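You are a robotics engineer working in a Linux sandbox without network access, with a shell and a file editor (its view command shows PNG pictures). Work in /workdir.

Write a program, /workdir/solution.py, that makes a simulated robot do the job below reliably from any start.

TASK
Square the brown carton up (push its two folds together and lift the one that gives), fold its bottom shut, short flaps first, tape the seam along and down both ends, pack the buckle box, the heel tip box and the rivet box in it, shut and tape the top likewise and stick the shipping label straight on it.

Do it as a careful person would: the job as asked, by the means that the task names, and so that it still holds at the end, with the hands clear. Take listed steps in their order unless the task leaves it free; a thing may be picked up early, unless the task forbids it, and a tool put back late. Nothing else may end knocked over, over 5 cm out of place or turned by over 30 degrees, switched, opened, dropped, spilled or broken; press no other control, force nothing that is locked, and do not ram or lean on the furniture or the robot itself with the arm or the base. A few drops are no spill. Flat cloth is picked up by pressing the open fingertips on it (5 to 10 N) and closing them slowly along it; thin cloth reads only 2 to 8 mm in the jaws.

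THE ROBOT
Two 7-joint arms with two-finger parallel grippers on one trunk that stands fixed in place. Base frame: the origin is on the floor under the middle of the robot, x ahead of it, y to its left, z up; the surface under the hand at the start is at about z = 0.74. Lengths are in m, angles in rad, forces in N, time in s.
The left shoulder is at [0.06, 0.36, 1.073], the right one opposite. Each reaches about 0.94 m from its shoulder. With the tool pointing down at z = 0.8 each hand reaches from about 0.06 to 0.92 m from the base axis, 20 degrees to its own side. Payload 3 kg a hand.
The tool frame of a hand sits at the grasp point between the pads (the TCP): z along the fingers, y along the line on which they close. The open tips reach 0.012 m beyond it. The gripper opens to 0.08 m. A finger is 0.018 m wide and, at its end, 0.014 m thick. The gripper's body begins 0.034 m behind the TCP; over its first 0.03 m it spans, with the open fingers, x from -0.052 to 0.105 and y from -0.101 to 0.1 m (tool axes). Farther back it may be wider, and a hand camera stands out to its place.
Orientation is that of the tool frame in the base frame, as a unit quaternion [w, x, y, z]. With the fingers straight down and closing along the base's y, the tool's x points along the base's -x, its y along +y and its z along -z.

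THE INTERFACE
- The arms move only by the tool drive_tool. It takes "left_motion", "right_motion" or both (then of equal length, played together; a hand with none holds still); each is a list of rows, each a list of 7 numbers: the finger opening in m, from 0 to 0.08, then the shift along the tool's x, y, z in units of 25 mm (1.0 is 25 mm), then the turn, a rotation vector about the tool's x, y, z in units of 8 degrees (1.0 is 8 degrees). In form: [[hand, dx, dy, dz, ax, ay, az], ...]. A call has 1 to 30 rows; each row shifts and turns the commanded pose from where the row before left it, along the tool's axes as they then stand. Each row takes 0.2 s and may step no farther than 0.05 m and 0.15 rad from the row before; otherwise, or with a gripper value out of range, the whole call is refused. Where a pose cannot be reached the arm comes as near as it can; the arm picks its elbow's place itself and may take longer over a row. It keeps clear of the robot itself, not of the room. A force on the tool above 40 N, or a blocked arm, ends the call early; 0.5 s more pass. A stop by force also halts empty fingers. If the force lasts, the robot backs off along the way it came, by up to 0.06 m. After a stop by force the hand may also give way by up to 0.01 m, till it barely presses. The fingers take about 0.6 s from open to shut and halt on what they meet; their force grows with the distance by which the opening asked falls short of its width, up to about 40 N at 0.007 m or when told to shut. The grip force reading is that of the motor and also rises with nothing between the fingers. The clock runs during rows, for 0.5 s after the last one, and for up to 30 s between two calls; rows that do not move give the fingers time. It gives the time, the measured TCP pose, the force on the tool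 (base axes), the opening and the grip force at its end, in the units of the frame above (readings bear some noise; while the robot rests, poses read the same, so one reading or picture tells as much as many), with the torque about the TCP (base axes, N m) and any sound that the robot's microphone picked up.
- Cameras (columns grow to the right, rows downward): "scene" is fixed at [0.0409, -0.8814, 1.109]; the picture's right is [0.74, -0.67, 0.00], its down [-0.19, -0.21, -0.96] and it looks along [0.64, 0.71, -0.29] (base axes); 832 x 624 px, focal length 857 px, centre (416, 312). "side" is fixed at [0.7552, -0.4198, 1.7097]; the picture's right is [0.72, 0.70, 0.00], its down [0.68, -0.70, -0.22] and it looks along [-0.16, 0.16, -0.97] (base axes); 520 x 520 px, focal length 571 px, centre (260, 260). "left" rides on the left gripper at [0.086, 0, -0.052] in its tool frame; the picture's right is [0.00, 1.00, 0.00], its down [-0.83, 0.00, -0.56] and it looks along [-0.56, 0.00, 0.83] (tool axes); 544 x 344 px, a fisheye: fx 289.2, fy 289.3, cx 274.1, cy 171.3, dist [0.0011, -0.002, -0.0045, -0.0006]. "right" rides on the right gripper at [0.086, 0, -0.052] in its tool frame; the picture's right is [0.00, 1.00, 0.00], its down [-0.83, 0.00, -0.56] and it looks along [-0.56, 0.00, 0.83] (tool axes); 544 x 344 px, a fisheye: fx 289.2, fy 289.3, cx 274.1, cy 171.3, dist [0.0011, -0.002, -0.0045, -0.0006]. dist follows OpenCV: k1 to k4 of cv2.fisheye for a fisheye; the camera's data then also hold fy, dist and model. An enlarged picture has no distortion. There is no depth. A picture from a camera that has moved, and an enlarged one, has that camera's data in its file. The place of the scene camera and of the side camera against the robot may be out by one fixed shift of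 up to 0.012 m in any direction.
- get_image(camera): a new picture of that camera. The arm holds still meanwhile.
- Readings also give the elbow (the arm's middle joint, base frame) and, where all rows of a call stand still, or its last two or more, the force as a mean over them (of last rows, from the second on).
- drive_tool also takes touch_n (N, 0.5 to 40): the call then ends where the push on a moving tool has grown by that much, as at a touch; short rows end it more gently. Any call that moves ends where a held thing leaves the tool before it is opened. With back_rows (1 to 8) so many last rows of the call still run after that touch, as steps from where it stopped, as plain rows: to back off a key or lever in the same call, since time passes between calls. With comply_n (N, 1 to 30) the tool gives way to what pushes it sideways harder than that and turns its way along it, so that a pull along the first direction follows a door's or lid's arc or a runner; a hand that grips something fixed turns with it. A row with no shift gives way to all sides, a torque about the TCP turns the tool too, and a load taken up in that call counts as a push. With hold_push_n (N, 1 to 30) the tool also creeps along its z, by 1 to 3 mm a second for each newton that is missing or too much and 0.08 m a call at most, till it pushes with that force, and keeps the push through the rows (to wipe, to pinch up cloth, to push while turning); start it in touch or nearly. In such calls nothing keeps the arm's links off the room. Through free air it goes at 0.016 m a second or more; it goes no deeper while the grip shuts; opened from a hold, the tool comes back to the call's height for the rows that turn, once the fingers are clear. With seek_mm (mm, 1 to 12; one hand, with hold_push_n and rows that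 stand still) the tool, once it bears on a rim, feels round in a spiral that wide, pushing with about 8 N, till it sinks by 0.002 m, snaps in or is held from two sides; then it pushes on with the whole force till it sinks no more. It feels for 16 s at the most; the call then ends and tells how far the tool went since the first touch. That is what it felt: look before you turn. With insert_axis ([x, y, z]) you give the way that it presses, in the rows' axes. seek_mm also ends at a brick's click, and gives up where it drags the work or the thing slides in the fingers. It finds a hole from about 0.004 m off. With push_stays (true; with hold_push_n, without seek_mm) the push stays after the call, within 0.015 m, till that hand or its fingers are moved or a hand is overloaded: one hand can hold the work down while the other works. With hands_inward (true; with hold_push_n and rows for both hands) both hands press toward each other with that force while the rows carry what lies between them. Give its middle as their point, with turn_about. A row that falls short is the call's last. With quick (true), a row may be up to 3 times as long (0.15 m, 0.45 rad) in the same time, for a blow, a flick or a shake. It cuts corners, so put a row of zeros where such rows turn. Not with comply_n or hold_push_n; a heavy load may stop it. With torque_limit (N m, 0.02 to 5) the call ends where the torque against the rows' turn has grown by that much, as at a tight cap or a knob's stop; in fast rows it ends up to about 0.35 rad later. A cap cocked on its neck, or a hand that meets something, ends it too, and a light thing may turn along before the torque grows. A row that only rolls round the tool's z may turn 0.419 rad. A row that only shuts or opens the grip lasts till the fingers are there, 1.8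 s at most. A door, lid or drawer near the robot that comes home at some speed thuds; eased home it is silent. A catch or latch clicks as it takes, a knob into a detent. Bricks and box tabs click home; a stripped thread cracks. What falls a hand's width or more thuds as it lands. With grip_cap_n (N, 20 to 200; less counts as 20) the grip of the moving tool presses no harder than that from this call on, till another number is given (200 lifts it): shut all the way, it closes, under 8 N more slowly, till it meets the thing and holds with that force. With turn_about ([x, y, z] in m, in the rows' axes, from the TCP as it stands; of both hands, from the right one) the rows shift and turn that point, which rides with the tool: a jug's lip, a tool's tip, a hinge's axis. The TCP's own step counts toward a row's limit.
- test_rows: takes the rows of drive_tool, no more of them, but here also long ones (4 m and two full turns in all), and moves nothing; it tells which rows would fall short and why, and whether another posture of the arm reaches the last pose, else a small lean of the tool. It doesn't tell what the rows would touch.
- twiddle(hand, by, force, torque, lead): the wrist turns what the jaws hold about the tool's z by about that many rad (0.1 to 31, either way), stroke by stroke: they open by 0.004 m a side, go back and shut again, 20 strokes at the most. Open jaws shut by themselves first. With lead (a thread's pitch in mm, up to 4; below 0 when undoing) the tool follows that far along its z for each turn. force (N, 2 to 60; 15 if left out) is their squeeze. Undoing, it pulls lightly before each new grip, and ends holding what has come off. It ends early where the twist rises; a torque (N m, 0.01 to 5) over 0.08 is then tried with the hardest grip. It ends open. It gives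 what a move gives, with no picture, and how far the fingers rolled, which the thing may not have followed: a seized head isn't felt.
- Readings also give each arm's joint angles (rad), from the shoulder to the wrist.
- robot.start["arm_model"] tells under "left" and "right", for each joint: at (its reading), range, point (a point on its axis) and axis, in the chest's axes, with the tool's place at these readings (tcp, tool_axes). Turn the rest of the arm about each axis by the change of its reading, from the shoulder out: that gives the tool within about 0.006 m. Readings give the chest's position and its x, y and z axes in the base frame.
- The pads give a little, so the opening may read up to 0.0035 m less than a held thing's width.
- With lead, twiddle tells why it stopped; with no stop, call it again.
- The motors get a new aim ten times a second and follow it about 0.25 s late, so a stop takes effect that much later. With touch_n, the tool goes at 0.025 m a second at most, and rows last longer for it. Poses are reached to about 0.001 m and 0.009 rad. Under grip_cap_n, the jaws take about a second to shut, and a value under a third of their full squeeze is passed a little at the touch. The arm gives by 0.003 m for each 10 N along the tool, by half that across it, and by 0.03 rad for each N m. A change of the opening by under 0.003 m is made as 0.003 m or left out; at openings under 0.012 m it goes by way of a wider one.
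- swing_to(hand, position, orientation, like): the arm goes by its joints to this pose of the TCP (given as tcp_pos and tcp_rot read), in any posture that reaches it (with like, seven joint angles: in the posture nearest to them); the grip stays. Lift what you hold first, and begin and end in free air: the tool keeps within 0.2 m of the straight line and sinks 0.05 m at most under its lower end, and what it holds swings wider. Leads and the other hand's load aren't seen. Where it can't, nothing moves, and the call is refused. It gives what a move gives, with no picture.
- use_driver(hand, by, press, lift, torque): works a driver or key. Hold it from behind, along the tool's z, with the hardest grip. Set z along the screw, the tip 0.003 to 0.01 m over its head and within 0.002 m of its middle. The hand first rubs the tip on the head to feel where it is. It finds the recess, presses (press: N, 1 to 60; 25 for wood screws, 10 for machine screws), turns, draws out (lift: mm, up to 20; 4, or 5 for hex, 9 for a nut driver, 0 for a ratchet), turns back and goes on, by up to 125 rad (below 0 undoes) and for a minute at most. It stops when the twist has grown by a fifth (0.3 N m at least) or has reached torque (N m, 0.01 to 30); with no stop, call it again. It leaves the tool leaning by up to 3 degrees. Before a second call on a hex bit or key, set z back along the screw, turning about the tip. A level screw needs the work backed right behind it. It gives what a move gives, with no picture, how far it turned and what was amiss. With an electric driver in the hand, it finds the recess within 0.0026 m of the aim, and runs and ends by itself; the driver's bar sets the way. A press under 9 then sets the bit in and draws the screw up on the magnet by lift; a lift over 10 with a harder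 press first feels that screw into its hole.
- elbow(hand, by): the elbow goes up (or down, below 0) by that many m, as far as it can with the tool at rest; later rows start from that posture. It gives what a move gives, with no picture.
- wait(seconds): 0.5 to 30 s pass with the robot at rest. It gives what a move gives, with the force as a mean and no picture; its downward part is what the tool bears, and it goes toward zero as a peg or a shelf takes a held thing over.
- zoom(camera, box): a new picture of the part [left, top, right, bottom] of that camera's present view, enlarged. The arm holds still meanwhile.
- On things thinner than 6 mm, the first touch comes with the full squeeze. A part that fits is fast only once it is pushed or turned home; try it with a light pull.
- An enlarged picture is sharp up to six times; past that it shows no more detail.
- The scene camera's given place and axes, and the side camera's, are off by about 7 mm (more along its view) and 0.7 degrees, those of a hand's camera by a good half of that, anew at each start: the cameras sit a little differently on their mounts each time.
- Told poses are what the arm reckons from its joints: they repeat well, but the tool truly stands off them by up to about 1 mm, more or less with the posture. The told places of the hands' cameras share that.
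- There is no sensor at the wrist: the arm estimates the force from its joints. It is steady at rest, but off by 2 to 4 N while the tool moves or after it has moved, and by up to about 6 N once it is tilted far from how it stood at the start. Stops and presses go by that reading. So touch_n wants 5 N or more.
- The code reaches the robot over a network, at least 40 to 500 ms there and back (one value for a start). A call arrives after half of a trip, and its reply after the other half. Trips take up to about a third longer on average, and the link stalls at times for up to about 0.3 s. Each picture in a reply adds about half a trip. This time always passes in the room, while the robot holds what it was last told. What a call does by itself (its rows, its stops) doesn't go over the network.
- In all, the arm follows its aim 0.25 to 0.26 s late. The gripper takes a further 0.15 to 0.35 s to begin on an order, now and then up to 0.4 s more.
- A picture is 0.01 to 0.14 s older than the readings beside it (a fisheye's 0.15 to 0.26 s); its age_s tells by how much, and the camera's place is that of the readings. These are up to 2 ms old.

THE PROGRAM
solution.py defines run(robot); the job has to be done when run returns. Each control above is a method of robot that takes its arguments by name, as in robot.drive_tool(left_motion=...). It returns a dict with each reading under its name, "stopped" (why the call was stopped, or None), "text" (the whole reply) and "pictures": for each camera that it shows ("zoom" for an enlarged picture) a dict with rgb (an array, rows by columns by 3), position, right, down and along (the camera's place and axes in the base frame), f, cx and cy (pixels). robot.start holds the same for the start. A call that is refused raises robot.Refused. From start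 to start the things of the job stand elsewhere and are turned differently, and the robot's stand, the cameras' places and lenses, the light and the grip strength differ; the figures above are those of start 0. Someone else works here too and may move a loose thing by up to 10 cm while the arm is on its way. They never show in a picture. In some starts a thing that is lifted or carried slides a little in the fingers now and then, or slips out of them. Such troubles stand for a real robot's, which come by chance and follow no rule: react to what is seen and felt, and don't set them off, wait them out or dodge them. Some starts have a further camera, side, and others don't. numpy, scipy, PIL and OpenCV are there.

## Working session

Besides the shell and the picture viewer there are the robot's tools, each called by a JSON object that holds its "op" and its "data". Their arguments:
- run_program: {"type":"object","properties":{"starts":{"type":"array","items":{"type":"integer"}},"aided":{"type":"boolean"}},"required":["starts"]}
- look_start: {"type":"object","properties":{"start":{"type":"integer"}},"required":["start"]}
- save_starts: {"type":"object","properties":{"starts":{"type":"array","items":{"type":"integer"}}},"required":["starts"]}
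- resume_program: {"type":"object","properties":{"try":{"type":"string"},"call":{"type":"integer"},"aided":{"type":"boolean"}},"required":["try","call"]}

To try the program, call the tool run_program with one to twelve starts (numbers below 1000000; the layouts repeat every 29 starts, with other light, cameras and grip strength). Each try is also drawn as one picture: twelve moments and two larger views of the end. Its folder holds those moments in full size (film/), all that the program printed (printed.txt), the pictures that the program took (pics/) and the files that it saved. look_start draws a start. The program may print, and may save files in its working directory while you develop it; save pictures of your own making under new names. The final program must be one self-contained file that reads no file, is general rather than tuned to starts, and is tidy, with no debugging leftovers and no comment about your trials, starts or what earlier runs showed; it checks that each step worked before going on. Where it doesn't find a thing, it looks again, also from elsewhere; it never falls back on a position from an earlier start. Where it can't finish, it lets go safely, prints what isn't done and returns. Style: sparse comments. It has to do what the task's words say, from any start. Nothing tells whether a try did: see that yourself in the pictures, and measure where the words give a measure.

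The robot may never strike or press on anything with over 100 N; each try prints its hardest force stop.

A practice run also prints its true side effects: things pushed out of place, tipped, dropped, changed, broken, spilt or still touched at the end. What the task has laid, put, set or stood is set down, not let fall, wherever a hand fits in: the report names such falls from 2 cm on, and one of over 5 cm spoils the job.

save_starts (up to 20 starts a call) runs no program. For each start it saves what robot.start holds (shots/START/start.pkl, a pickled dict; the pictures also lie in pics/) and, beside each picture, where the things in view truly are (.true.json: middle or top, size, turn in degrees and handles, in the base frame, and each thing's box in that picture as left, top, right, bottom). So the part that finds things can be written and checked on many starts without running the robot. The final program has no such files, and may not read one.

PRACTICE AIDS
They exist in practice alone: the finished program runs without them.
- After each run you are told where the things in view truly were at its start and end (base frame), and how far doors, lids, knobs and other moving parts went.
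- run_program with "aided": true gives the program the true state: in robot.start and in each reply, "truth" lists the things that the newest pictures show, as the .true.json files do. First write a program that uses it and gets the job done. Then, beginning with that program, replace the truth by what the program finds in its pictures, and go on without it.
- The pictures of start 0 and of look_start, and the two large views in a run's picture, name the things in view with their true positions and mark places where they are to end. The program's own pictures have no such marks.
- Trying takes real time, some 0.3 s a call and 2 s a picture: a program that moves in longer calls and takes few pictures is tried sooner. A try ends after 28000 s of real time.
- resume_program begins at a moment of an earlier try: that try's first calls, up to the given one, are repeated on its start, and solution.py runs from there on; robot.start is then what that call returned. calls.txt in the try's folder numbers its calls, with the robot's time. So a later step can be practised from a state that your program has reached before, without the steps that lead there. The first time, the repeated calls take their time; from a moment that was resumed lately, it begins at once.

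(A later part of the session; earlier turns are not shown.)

```bash
cd /workdir; ls; wc -l src/*.py; cat build.sh
```

```text
__pycache__
build.sh
dev
pics
runs
shots
solution.py
src
start0
tools
v
  280 src/a_core.py
  240 src/b_sight.py
  172 src/c_things.py
   85 src/d_poses.py
  123 src/d_tape.py
  267 src/e_job.py
  259 src/f_square.py
  151 src/g_shut.py
  149 src/h_pack.py
 1726 total
#!/bin/bash
# build.sh [last stage] [run stage] : development build; build.sh final
cd /workdir
if [ "$1" = final ]; then cat src/*.py > solution.py; python3 -m py_compile solution.py; exit; fi
python3 - "$@" <<'PY'
import sys,glob,base64,pickle
a=sys.argv[1:]; s=''.join(open(f).read() for f in sorted(glob.glob('src/*.py')))+open('dev/log.py').read()
s+=f"LAST = {int(a[0]) if a else 99}\n"
if len(a)>1:
    b=open(f'runs/{a[1]}/state_{int(a[2]):02d}.pkl','rb').read(); b=pickle.dumps((int(a[3]),*pickle.loads(b)[1:])) if len(a)>3 else b; s+=f"RESUME = {base64.b64encode(b)!r}\n"; print('resume',a[1],'call',pickle.loads(b)[1])
else: s+="RESUME = None\n"
open('solution.py','w').write(s); compile(s,'solution.py','exec')
PY
```

```bash
cd /workdir; cat src/e_job.py
```

```text
# ---------------------------------------------------------------- the job

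class Job:
    def __init__(self, robot):
        self.robot = robot
        self.arms = Arms(robot)
        self.eyes = {hand: Eye() for hand in SIDE}
        self.level, self.lower, self.flaps = ON_FLAPS, 0, (0, 0)
        self.has_gun = False
        self.lifted_from = {}

    # ---- looking

    def view(self, hand, held=()):
        picture = self.robot.get_image(camera=hand)['pictures'][hand]
        return View(picture, self.eyes[hand], self.arms.width(hand), held)

    def look(self, **poses):
        with suppress(Short):
            self.arms.move(**{hand: [pose._replace(w=0.08), Pose(), Pose()] for hand, pose in poses.items()})
        self.arms.realign(poses, 0.0025, 0.02)
        return [self.view(hand) for hand in poses]

    def look_from_sides(self, target, azimuth=70, distance=0.35, pitch=50, hands=SIDE):
        """Views of a place from the left and the right. The arms are brought to their usual postures meanwhile."""
        self.rise(max(0.96, target[2] + 0.16), *hands)
        views = self.look(**{h: kept_aside(h, view_of(h, target, distance, -SIDE[h] * azimuth, pitch), target[1])
                             for h in hands})
        for hand in hands:
            if self.arms.is_wound_up(hand):
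                self.rise(1.18, hand)
                self.arms.swing(hand, self.parked(hand, height=1.18))
            self.arms.raise_elbow(hand)
            self.arms.realign([hand], 0.0025, 0.02)
        return views

    def rise(self, height, *hands):
        low = [h for h in hands or SIDE if self.arms.aim[h].p[2] < height - 0.01]
        if low:
            with suppress(Short):
                self.arms.move(**{h: Pose(at(self.arms.aim[h].p, height)) for h in low})

    def parked(self, hand, aside=0.33, height=1.08):
        return Pose(vec(0.47, max(self.place[1], -0.25) + aside * SIDE[hand], height), rot(Z, -45 * SIDE[hand]) @ DOWN)

    def survey(self):
        """Finds the table's edge and the things on it."""
        places = {'left': 0.1, 'right': -0.42}
        views = self.look(**{h: view_pose(vec(0.38, y, 1.2), 0, 70) for h, y in places.items()})
        self.edge = self.table_edge(views)
        for ahead, aside in ((0.07, 0), (0.11, 0.08), (0.03, -0.08)):
            views += self.look(**{h: view_pose(vec(self.edge + ahead, y + aside, 1.2), 0, 58) for h, y in places.items()})
            middle = vec(self.edge + 0.2, -0.25, 0)
            guess = search(views, flat, tan, middle, 0.24, range(-180, 0, 10), 0.02)
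            lying = calibrate(views, flat, brown, guess)
            tray = locate(views[::2], slab(TRAY, TABLE), tray_colour, middle + 0.35 * Y, 0.24, range(0, 180, 10))
            feeder = locate(views[::2], slab(FEEDER, TABLE), slate, tray.values + 0.17 * X, 0.22, range(-45, 45, 10))
            tape_gun = locate(views[1::2], gun, red, middle - 0.35 * Y, 0.24, range(-180, 180, 10))
            if min(lying.match, tray.match, feeder.match, tape_gun.match) > 0.35:
                break
        else:
            raise Trouble('not all things of the job were found')
        self.place, self.tray, self.feeder, self.gun = lying.values, tray.values, feeder.values, tape_gun.values
        self.fixtures = np.vstack([rim(self.tray, np.array(TRAY) / 2), rim(self.feeder, (0.075, 0.06), (-0.015, 0))])

    @staticmethod
    def table_edge(views):
        xs = np.arange(0.2, 0.6, 0.002)
        found = []
        for view in views:
            for y in view.place()[0][1] + np.arange(-0.2, 0.2, 0.01):
                uv = view.pixels(np.column_stack([xs, xs * 0 + y, xs * 0 + TABLE]))
                lit = (sample(view.light, uv) > -0.45) & view.shows(uv)
                lit = np.convolve(lit, np.ones(5), 'same') > 4.5
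                if lit.any():
                    found.append(xs[np.argmax(lit) - 2])
        return np.median(found)

    def spot(self, deep, wide, overhang=0.0, least=0.525):
        """The place best reached by both arms that has this much free room to the front and to the sides."""
        place = vec(max(0.525, least, self.edge + deep - overhang), -0.17, 0)
        while room(self.fixtures, place, (deep, wide)) < 0:
            place[1] -= 0.005
        return place

    def level_reach(self):
        """How far ahead the carton must be for the level left hand to get behind it clear of the right shoulder."""
        return 0.405 + np.sqrt(max(0.205 ** 2 - (self.spot(0.13, 0.125)[1] - SHOULDER['right'][1]) ** 2, 0))

    def taping_spot(self):
        """Far enough from the right shoulder, or turned enough, for the gun to go down the near end."""
        place = vec(max(np.clip(self.edge + 0.25, 0.567, 0.58), self.edge + 0.115), -0.17, 11)
        while room(self.fixtures, place, (0.2, 0.095)) < 0:
            place += vec(0, -0.005, -0.4 * (place[2] > 0))
        return place

    # ---- taking and leaving things

    def find(self, name, hand, near, shape, colour, yaws):
        """Seeks a loose thing with one hand's camera, from several sides if need be."""
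        self.rise(0.98, hand)
        for azimuth, distance, reach in ((0, 0.33, 0.16), (-40, 0.38, 0.22), (40, 0.38, 0.22), (0, 0.48, 0.36)):
            azimuth += bearing(at(near, 0) - SHOULDER[hand]) / 2
            views = self.look(**{hand: view_of(hand, at(near, TABLE + 0.03), distance, azimuth, 62)})
            found = locate(views, shape, colour, near, reach, yaws)
            if found.match > 0.55 and (name not in BOXES or shows_box(views[0], name, shape(found.values)[0], found.values)):
                return found.values
        raise Trouble(f'the {name} was not found')

    def pick(self, name, hand, near, shape, colour, yaws, grip_of, force, width):
        """Looks at a thing from just above till it is seen to lie there, then grips it and lifts it a little."""
        arms = self.arms
        place = self.find(name, hand, near, shape, colour, yaws)
        for _ in range(6):
            grip = grip_of(place)
            found = fit(self.look(**{hand: grip._replace(p=grip.p + Z * 0.13)}), shape, colour, place, (0.02, 0.02, 10), WIDE)
            if found.match < 0.55:
                place = self.find(name, hand, place, shape, colour, yaws)
                continue
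            place, grip = found.values, grip_of(found.values)
            arms.one(hand, grip._replace(p=grip.p + Z * 0.03))
            if not arms.one(hand, grip._replace(step=0.005), touch_n=9) and abs(arms.pinch(hand, force) - width) < 0.005:
                self.lifted_from.setdefault(name, place)
                with suppress(Slipped):
                    arms.one(hand, Pose(grip.p + Z * 0.03, step=0.008))
                    return place
            arms.one(hand, Pose(w=0.08))
            self.rise(0.9, hand)
        raise Trouble(f'the {name} could not be gripped')

    def take_gun(self):
        self.gun = self.pick('tape gun', 'right', self.gun, gun, red, range(-180, 180, 10), gun_grip, 200, 0.022)
        self.has_gun = True

    def put_gun(self, place, height):
        arms = self.arms
        grip = gun_grip(place)._replace(w=None)
        arms.one('right', grip._replace(p=grip.p + Z * height, step=0.03), Pose(grip.p + Z * 0.02, step=0.025))
        arms.one('right', grip._replace(step=0.004), touch_n=12)
        arms.one('right', Pose(w=0.06))
        self.gun, self.has_gun = place, False
        self.rise(0.98, 'right')

    def find_handle(self):
        """The free end of the gun's handle and the direction to its nose, however the gun lies."""
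        self.rise(1.08)
        self.arms.one('left', self.parked('left', 0.55))
        for near in (self.gun, self.lifted_from['tape gun'], self.place + 0.2 * X, self.place + 0.2 * Y):
            for _ in range(3):
                near = at(near, TABLE + 0.03)
                ahead = bearing(near - SHOULDER['right']) / 2
                self.views = [self.look(right=view_of('right', near, 0.44, ahead + azimuth, pitch))[0]
                              for azimuth, pitch in ((-55, 58), (-15, 78), (15, 55), (55, 68))]
                reds = cloud(self.views, red, near)
                if len(reds) < 100:
                    break
                if span(reds.mean(0), near) < 0.12:
                    return handle_in(self.views, reds)
                near = reds.mean(0)
        raise Trouble('the tape gun was not found')

    def come_down(self, pose, force):
        """Brings the right hand to a pose along its fingers, the last stretch feeling its way."""
        near = pose.p - pose.R[:, 2] * 0.05
        self.arms.one('right', pose._replace(p=at(near + unit(SHOULDER['right'] - near) * 0.04, 1.0)), Pose(near, step=0.025))
        self.arms.one('right', pose._replace(step=0.005), touch_n=force)

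    def drag_gun(self, end, nose):
        """Draws the gun by its roll out of a place where the hand has no room for the handle."""
        arms, home = self.arms, self.lifted_from['tape gun']
        roll = end + nose * 0.17
        self.come_down(within_reach(roll + Z * 0.06, -Z, -X, 0.01), 6)
        arms.one('right', arms.shifted('right', Z * -0.06, step=0.005), touch_n=6)
        arms.bear(15, right=-Z)
        top = arms.aim['right'].p
        way = [vec(top[0], min(top[1], self.place[1] - 0.22), top[2]), at(home, top[2])]
        self.gun = home
        arms.one('right', *(Pose(point, step=0.012) for point in way))

    def grip_handle(self, point, nose):
        """Grips the handle so lightly that the gun can swing down. Returns whether the gun stood on edge."""
        self.come_down(within_reach(at(point, max(point[2], TABLE + TIP + 0.003)), nose * nose[2] - Z, -nose, 0.07), 12)
        width = self.arms.pinch('right', 20)
        if not 0.015 < width < 0.04:
            raise Trouble('the handle was missed')
        return width > 0.026

    def fetch_gun(self, end, nose):
        """Carries the gun to its place. One that stood on edge is set down so that it tips onto a side."""
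        arms, home = self.arms, self.lifted_from['tape gun']
        on_edge = self.grip_handle(end + nose * 0.055, nose)
        high = 0.94 if end[1] + 0.12 < self.place[1] > end[1] + 0.3 * nose[1] + 0.12 else 1.1
        ahead, self.gun = heading(home[2]), home
        down = Pose(at(home, GUN_LEVEL + 0.026 * on_edge) + rot(Z, home[2]) @ (BUTT + 0.058 * X),
                    rot(ahead, 40 * on_edge) @ tool(-Z, -ahead), step=0.008)
        arms.one('right', Pose(at(arms.aim['right'].p, high) + at(nose, 0) * 0.05, step=0.02),
                 Pose(at(down.p, high), down.R, step=0.025, about=-0.08 * X), Pose(at(down.p, 0.92), step=0.02))
        arms.one('right', down, touch_n=14)
        arms.one('right', Pose(w=0.08), *STILL)

    def flip_gun(self, end, nose):
        """Lets a gun that lies hub down hang from its handle's end, and lays it over its nose onto the other side."""
        arms = self.arms
        if self.grip_handle(end + nose * 0.022, nose):
            arms.one('right', Pose(w=0.07))
            return self.fetch_gun(end, nose)
        middle, ahead = at(end + nose * 0.15, TABLE), heading(bearing(nose) + 70)
        way = ((0.04, 0.3), (-0.08, 0.27), (-0.14, 0.243), (-0.187, 0.2), (-0.187, 0.06), (-0.187, 0.031))
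        arms.one('right', Pose(middle + Z * 0.32, step=0.015), Pose(R=tool(-Z, ahead)), Pose(R=tool(ahead - Z, ahead)),
                 *(Pose(middle + ahead * forth + Z * up, step=0.012) for forth, up in way))
        arms.one('right', Pose(w=0.06))

    def return_gun(self):
        """Sees to it that the gun lies hub up where it was first taken from, also after a fall."""
        home = self.lifted_from.get('tape gun')
        for tries in range(0 if home is None else 12):
            end, nose = self.find_handle()
            self.gun = at(end - rot(Z, bearing(nose)) @ BUTT, bearing(nose))
            found = fit(self.views, gun, red, self.gun, (0.02, 0.02, 10), WIDE)
            hub_up = found.match > 0.6
            if hub_up:
                self.gun = found.values
            off = max(span(self.gun, home) / 0.025, abs(wrap(self.gun[2] - home[2])) / 15)
            grip = end + nose * 0.055
            cramped = grip[0] > self.edge + 0.35 or room(grip[None, :2], self.place, (LONG, SHORT)) < 0.12
            if hub_up and off < 1:
                return
            if cramped and tries % 3 < 2:
                self.attempt(self.drag_gun, end, nose)
            else:
                self.attempt(self.flip_gun if off < 3 and not hub_up else self.fetch_gun, end, nose)
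        if home is not None:
            raise Trouble('the tape gun is not back in its place')

    def attempt(self, step, *arguments):
        """Runs a step whose outcome is looked at next; if it goes wrong, the hands let go first. Tells if it ran through."""
        try:
            step(*arguments)
        except Trouble as trouble:
            print('Trying again:', trouble)
            self.let_go()
            return False
        return True

    def let_go(self):
        """Puts the gun back, sets down whatever else is held, opens the fingers and lifts the hands clear."""
        arms = self.arms
        if self.has_gun and arms.holds('right'):
            with suppress(Trouble):
                arms.one('right', arms.shifted('right', Z * 0.1, step=0.015))
                self.release('left')
                arms.one('left', self.parked('left'))
                self.put_gun(self.lifted_from['tape gun'], 0.2)
        if self.has_gun:
            self.gun, self.has_gun = at(arms.aim['right'].p, self.gun[2]), False
        for hand in filter(arms.holds, SIDE):
            with suppress(Trouble):
                arms.one(hand, Pose(at(arms.aim[hand].p, TABLE + 0.025), step=0.005), touch_n=7)
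        self.release(*SIDE)

    def release(self, *hands):
        arms = self.arms
        arms.move(**{hand: Pose(w=min(arms.width(hand) + 0.02, 0.08)) for hand in hands})
        with suppress(Short):
            arms.move(**{hand: arms.shifted(hand, arms.aim[hand].R[:, 2] * -0.03, step=0.01) for hand in hands})
        self.rise(1.05, *hands)
```

```bash
cd /workdir; cat src/a_core.py
```

```text
"""Sets up a flat carton, tapes its bottom, packs three boxes, tapes its top and labels it."""
from collections import namedtuple
from contextlib import suppress

import cv2
import numpy as np
from scipy.optimize import least_squares
from scipy.spatial.transform import Rotation

X, Y, Z = np.eye(3)
DOWN = np.diag([-1.0, 1.0, -1.0])
TABLE = 0.74
SHOULDER = {'left': np.array([0.06, 0.36, 1.073]), 'right': np.array([0.06, -0.36, 1.073])}
SIDE = {'left': 1, 'right': -1}
USUAL = {'left': [0.6, 0.0, 0.1, 1.9, 0.0, 1.2, -0.1], 'right': [-0.1, 0.0, -0.1, 2.2, 0.0, 1.0, 0.1]}
LENS = np.array([0.086, 0.0, -0.052])
LENS_TILT = 34.0
TIP = 0.012
REACH = 0.7


class Trouble(Exception):
    """A step did not come out as it should."""


class Short(Trouble):
    """An arm has not reached its pose."""


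class Slipped(Trouble):
    """A held thing has left the fingers."""


# ---------------------------------------------------------------- geometry

def vec(*a):
    return np.array(a, float)


def unit(v):
    return np.asarray(v, float) / np.linalg.norm(v)


def sin(deg):
    return np.sin(np.radians(deg))


def cos(deg):
    return np.cos(np.radians(deg))


def wrap(deg, period=360):
    return (deg + period / 2) % period - period / 2


def bearing(v):
    return np.degrees(np.arctan2(v[1], v[0]))


def heading(deg):
    return vec(cos(deg), sin(deg), 0)


def at(p, z):
    return vec(p[0], p[1], z)


def span(a, b):
    return np.linalg.norm(np.subtract(a[:2], b[:2]))


def rot(axis, deg):
    return Rotation.from_rotvec(unit(axis) * np.radians(deg)).as_matrix()


def rotvec(R):
    return Rotation.from_matrix(R).as_rotvec()


def turned(v):
    return Rotation.from_rotvec(v).as_matrix()


def tool(fingers, camera):
    """Tool axes with the fingers along one direction and the camera toward another."""
    z = unit(fingers)
    x = unit(camera - z * (camera @ z))
    return np.column_stack([x, np.cross(z, x), z])


def steps(a, b, size):
    return np.linspace(a, b, int(np.ceil(abs(b - a) / size)) + 1)[1:]


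def lean_and_roll(hand, p, R):
    """Splits tool axes into a lean from the vertical and a roll within the wrist's range."""
    axis = np.cross(-Z, R[:, 2])
    size = np.linalg.norm(axis)
    lean = axis * np.arctan2(size, -R[2, 2]) / size if size > 1e-9 else np.zeros(3)
    roll = bearing((turned(-lean) @ R @ DOWN)[:, 0])
    middle = bearing(p - SHOULDER[hand]) - 45 * SIDE[hand]
    return lean, middle + wrap(roll - middle)


# ---------------------------------------------------------------- arms

Pose = namedtuple('Pose', 'p R w step about', defaults=(None, None, None, 0.048, np.zeros(3)))
Pose.__doc__ = 'A way point: place, axes, opening, length of a row, and the point of the tool that moves straight.'
STILL = [Pose()] * 3


def stretch(hand, pose):
    """How far the arm is stretched in a pose, as the wrist's distance from the shoulder."""
    z = pose.R[:, 2]
    arm = pose.p - 0.207 * z - SHOULDER[hand]
    return np.hypot(arm @ z, np.linalg.norm(np.cross(arm, z)) - 0.088)


class Arms:
    """Plays way points on the two arms and keeps their latest readings."""

    def __init__(self, robot):
        self.robot = robot
        self.reply = robot.start
        self.aim = {h: Pose(*self.pose(h), min(self.width(h), 0.08)) for h in SIDE}

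    def pose(self, hand):
        w, x, y, z = self.reply[hand + '_tcp_rot']
        return np.array(self.reply[hand + '_tcp_pos']), Rotation.from_quat([x, y, z, w]).as_matrix()

    def width(self, hand):
        return self.reply[hand + '_width']

    def force(self, hand):
        return np.array(self.reply[hand + '_contact_force'])

    def torque(self, hand):
        return np.array(self.reply[hand + '_ft_torque'])

    def holds(self, hand):
        return self.aim[hand].w == 0 and self.width(hand) > 0.0015

    def heard(self, sound):
        return any(line.startswith('heard') and sound in line for line in self.reply['text'].splitlines())

    def wait(self, seconds):
        self.reply = self.robot.wait(seconds=seconds)

    @staticmethod
    def leg(hand, a, b):
        """The way from pose a to pose b as a function of its fraction, and the rows that it takes."""
        lean_a, roll_a = lean_and_roll(hand, a.p, a.R)
        lean_b, roll_b = lean_and_roll(hand, b.p, b.R)
        if abs(wrap(roll_b - roll_a)) < 30:
            roll_b = roll_a + wrap(roll_b - roll_a)

        def way(f):
            R = turned(lean_a + (lean_b - lean_a) * f) @ rot(Z, roll_a + (roll_b - roll_a) * f) @ DOWN
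            return Pose((a.p + a.R @ b.about) * (1 - f) + (b.p + b.R @ b.about) * f - R @ b.about, R, b.w)

        pairs = [(way(f), way(f + 0.01)) for f in (0, 0.25, 0.5, 0.75, 0.99)]
        rows = max(max(np.linalg.norm(q.p - p.p) / b.step, np.linalg.norm(rotvec(p.R.T @ q.R)) / 0.14) for p, q in pairs)
        return way, max(1, int(np.ceil(rows * 100 - 1e-6)))

    def move(self, left=(), right=(), **options):
        """Takes each hand through its way points, leg by leg together. Returns why it stopped, if it did."""
        plans = {h: [way] if isinstance(way, Pose) else list(way) for h, way in zip(SIDE, (left, right)) if len(way)}
        rows = {h: [self.aim[h]] for h in plans}
        for k in range(max(map(len, plans.values()))):
            legs = {}
            for h, plan in plans.items():
                last = rows[h][-1]
                goal = plan[k] if k < len(plan) else Pose()
                legs[h] = self.leg(h, last, Pose(*(a if b is None else b for a, b in zip(last, goal))))
            count = max(n for _, n in legs.values())
            for h, (way, _) in legs.items():
                rows[h] += [way((i + 1) / count) for i in range(count)]
        for first in range(0, len(rows[h]) - 1, 30):
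            stopped = self.play({h: poses[first:first + 31] for h, poses in rows.items()}, options)
            if stopped:
                return stopped
        return None

    def play(self, rows, options):
        motion = {}
        for h, poses in rows.items():
            motion[h + '_motion'] = [
                [float(b.w), *(a.R.T @ (b.p - a.p) / 0.025).tolist(), *(rotvec(a.R.T @ b.R) / np.radians(8)).tolist()]
                for a, b in zip(poses, poses[1:])]
        self.reply = self.robot.drive_tool(**motion, **options)
        stopped = self.reply['stopped']
        self.aim.update({h: poses[-1] for h, poses in rows.items()})
        if stopped:
            self.realign(SIDE, 0, 0)
            if 'left the tool' in stopped:
                raise Slipped('a held thing slipped out')
            if 'touch_n' not in options:
                raise Trouble('an arm was blocked')
        elif self.realign(rows, 0.022, 0.12):
            raise Short('an arm fell short')
        return stopped

    def realign(self, hands, distance, angle):
        """Rows are relative, so a hand that is too far off its aim takes its measured pose for it. Tells if any was."""
        off = [h for h in hands if np.linalg.norm(self.lag(h)) >= distance
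               or np.linalg.norm(rotvec(self.pose(h)[1].T @ self.aim[h].R)) >= angle]
        self.aim.update({h: Pose(*self.pose(h), self.aim[h].w) for h in off})
        return bool(off)

    def one(self, hand, *way, **options):
        return self.move(**{hand: way}, **options)

    def both(self, way_of, **options):
        return self.move(**{hand: way_of(hand) for hand in SIDE}, **options)

    def shifted(self, hand, by, **more):
        return Pose(self.aim[hand].p + by, **more)

    def lag(self, hand):
        return self.aim[hand].p - self.pose(hand)[0]

    def bear(self, force, **ways):
        """Pushes each hand on along its way, by two centimetres at the most, till it bears with a force."""
        gone = 0
        while (missing := force + np.mean([self.force(hand) @ way for hand, way in ways.items()])) > 1.5:
            if gone > 0.02:
                raise Trouble('the carton is not where it was seen')
            by = np.clip(0.0005 * missing, 0.0012, 0.004)
            self.move(**{hand: self.shifted(hand, way * by) for hand, way in ways.items()})
            gone += by

    def raise_elbow(self, hand):
        """Brings an elbow that has drifted sideways back up, so that each step begins from a like posture."""
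        p, R = self.pose(hand)
        plane = np.cross(p - 0.207 * R[:, 2] - SHOULDER[hand], self.reply[hand + '_elbow'] - SHOULDER[hand])
        if abs(unit(plane)[2]) > 0.3:
            with suppress(self.robot.Refused):
                self.reply = self.robot.elbow(hand=hand, by=0.3)

    def is_wound_up(self, hand):
        ends = np.transpose(self.robot.start['arm_model'][hand]['range'])
        return np.abs(ends - self.reply[hand + '_joint angles']).min() < 0.05

    def swing(self, hand, pose):
        """Takes an arm by its joints to a pose, in its usual posture."""
        x, y, z, w = Rotation.from_matrix(pose.R).as_quat().tolist()
        with suppress(self.robot.Refused):
            self.reply = self.robot.swing_to(hand=hand, position=pose.p.tolist(), orientation=[w, x, y, z], like=USUAL[hand])

    def pinch(self, hand, force):
        """Shuts the fingers and returns how wide the thing between them is."""
        self.one(hand, Pose(w=0.0), grip_cap_n=force)
        self.one(hand, Pose())
        return self.width(hand)


def view_pose(lens, azimuth, pitch):
    """Tool pose that puts the hand's camera at a place, looking along an azimuth and pitched below level."""
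    R = rot(Z, azimuth) @ rot(Y, pitch - 90 + LENS_TILT) @ DOWN
    return Pose(lens - R @ LENS, R)


def view_of(hand, target, distance, azimuth, pitch):
    """A pose for looking at a target, drawn toward the shoulder where the arm would not reach."""
    lens = target - distance * (heading(azimuth) * cos(pitch) - Z * sin(pitch))
    while True:
        sight = target - lens
        pose = view_pose(lens, bearing(sight), bearing((span(target, lens), -sight[2])))
        if stretch(hand, pose) < REACH:
            return pose
        lens = lens + unit(SHOULDER[hand] - lens) * 0.01


def kept_aside(hand, pose, y):
    """The pose shifted, if need be, so that the hand and wrist stay on their own side of a line."""
    tips = np.array([[x, side, z] for x, side, z in ((0, 0.105, -0.035), (0, 0.105, -0.11), (0.06, 0.06, -0.22))])
    points = pose.p + np.vstack([tips * (a, b, 1) for a in (-1, 1) for b in (-1, 1)]) @ pose.R.T
    return pose._replace(p=pose.p + Y * SIDE[hand] * max(0, 0.035 - np.min((points[:, 1] - y) * SIDE[hand])))
```

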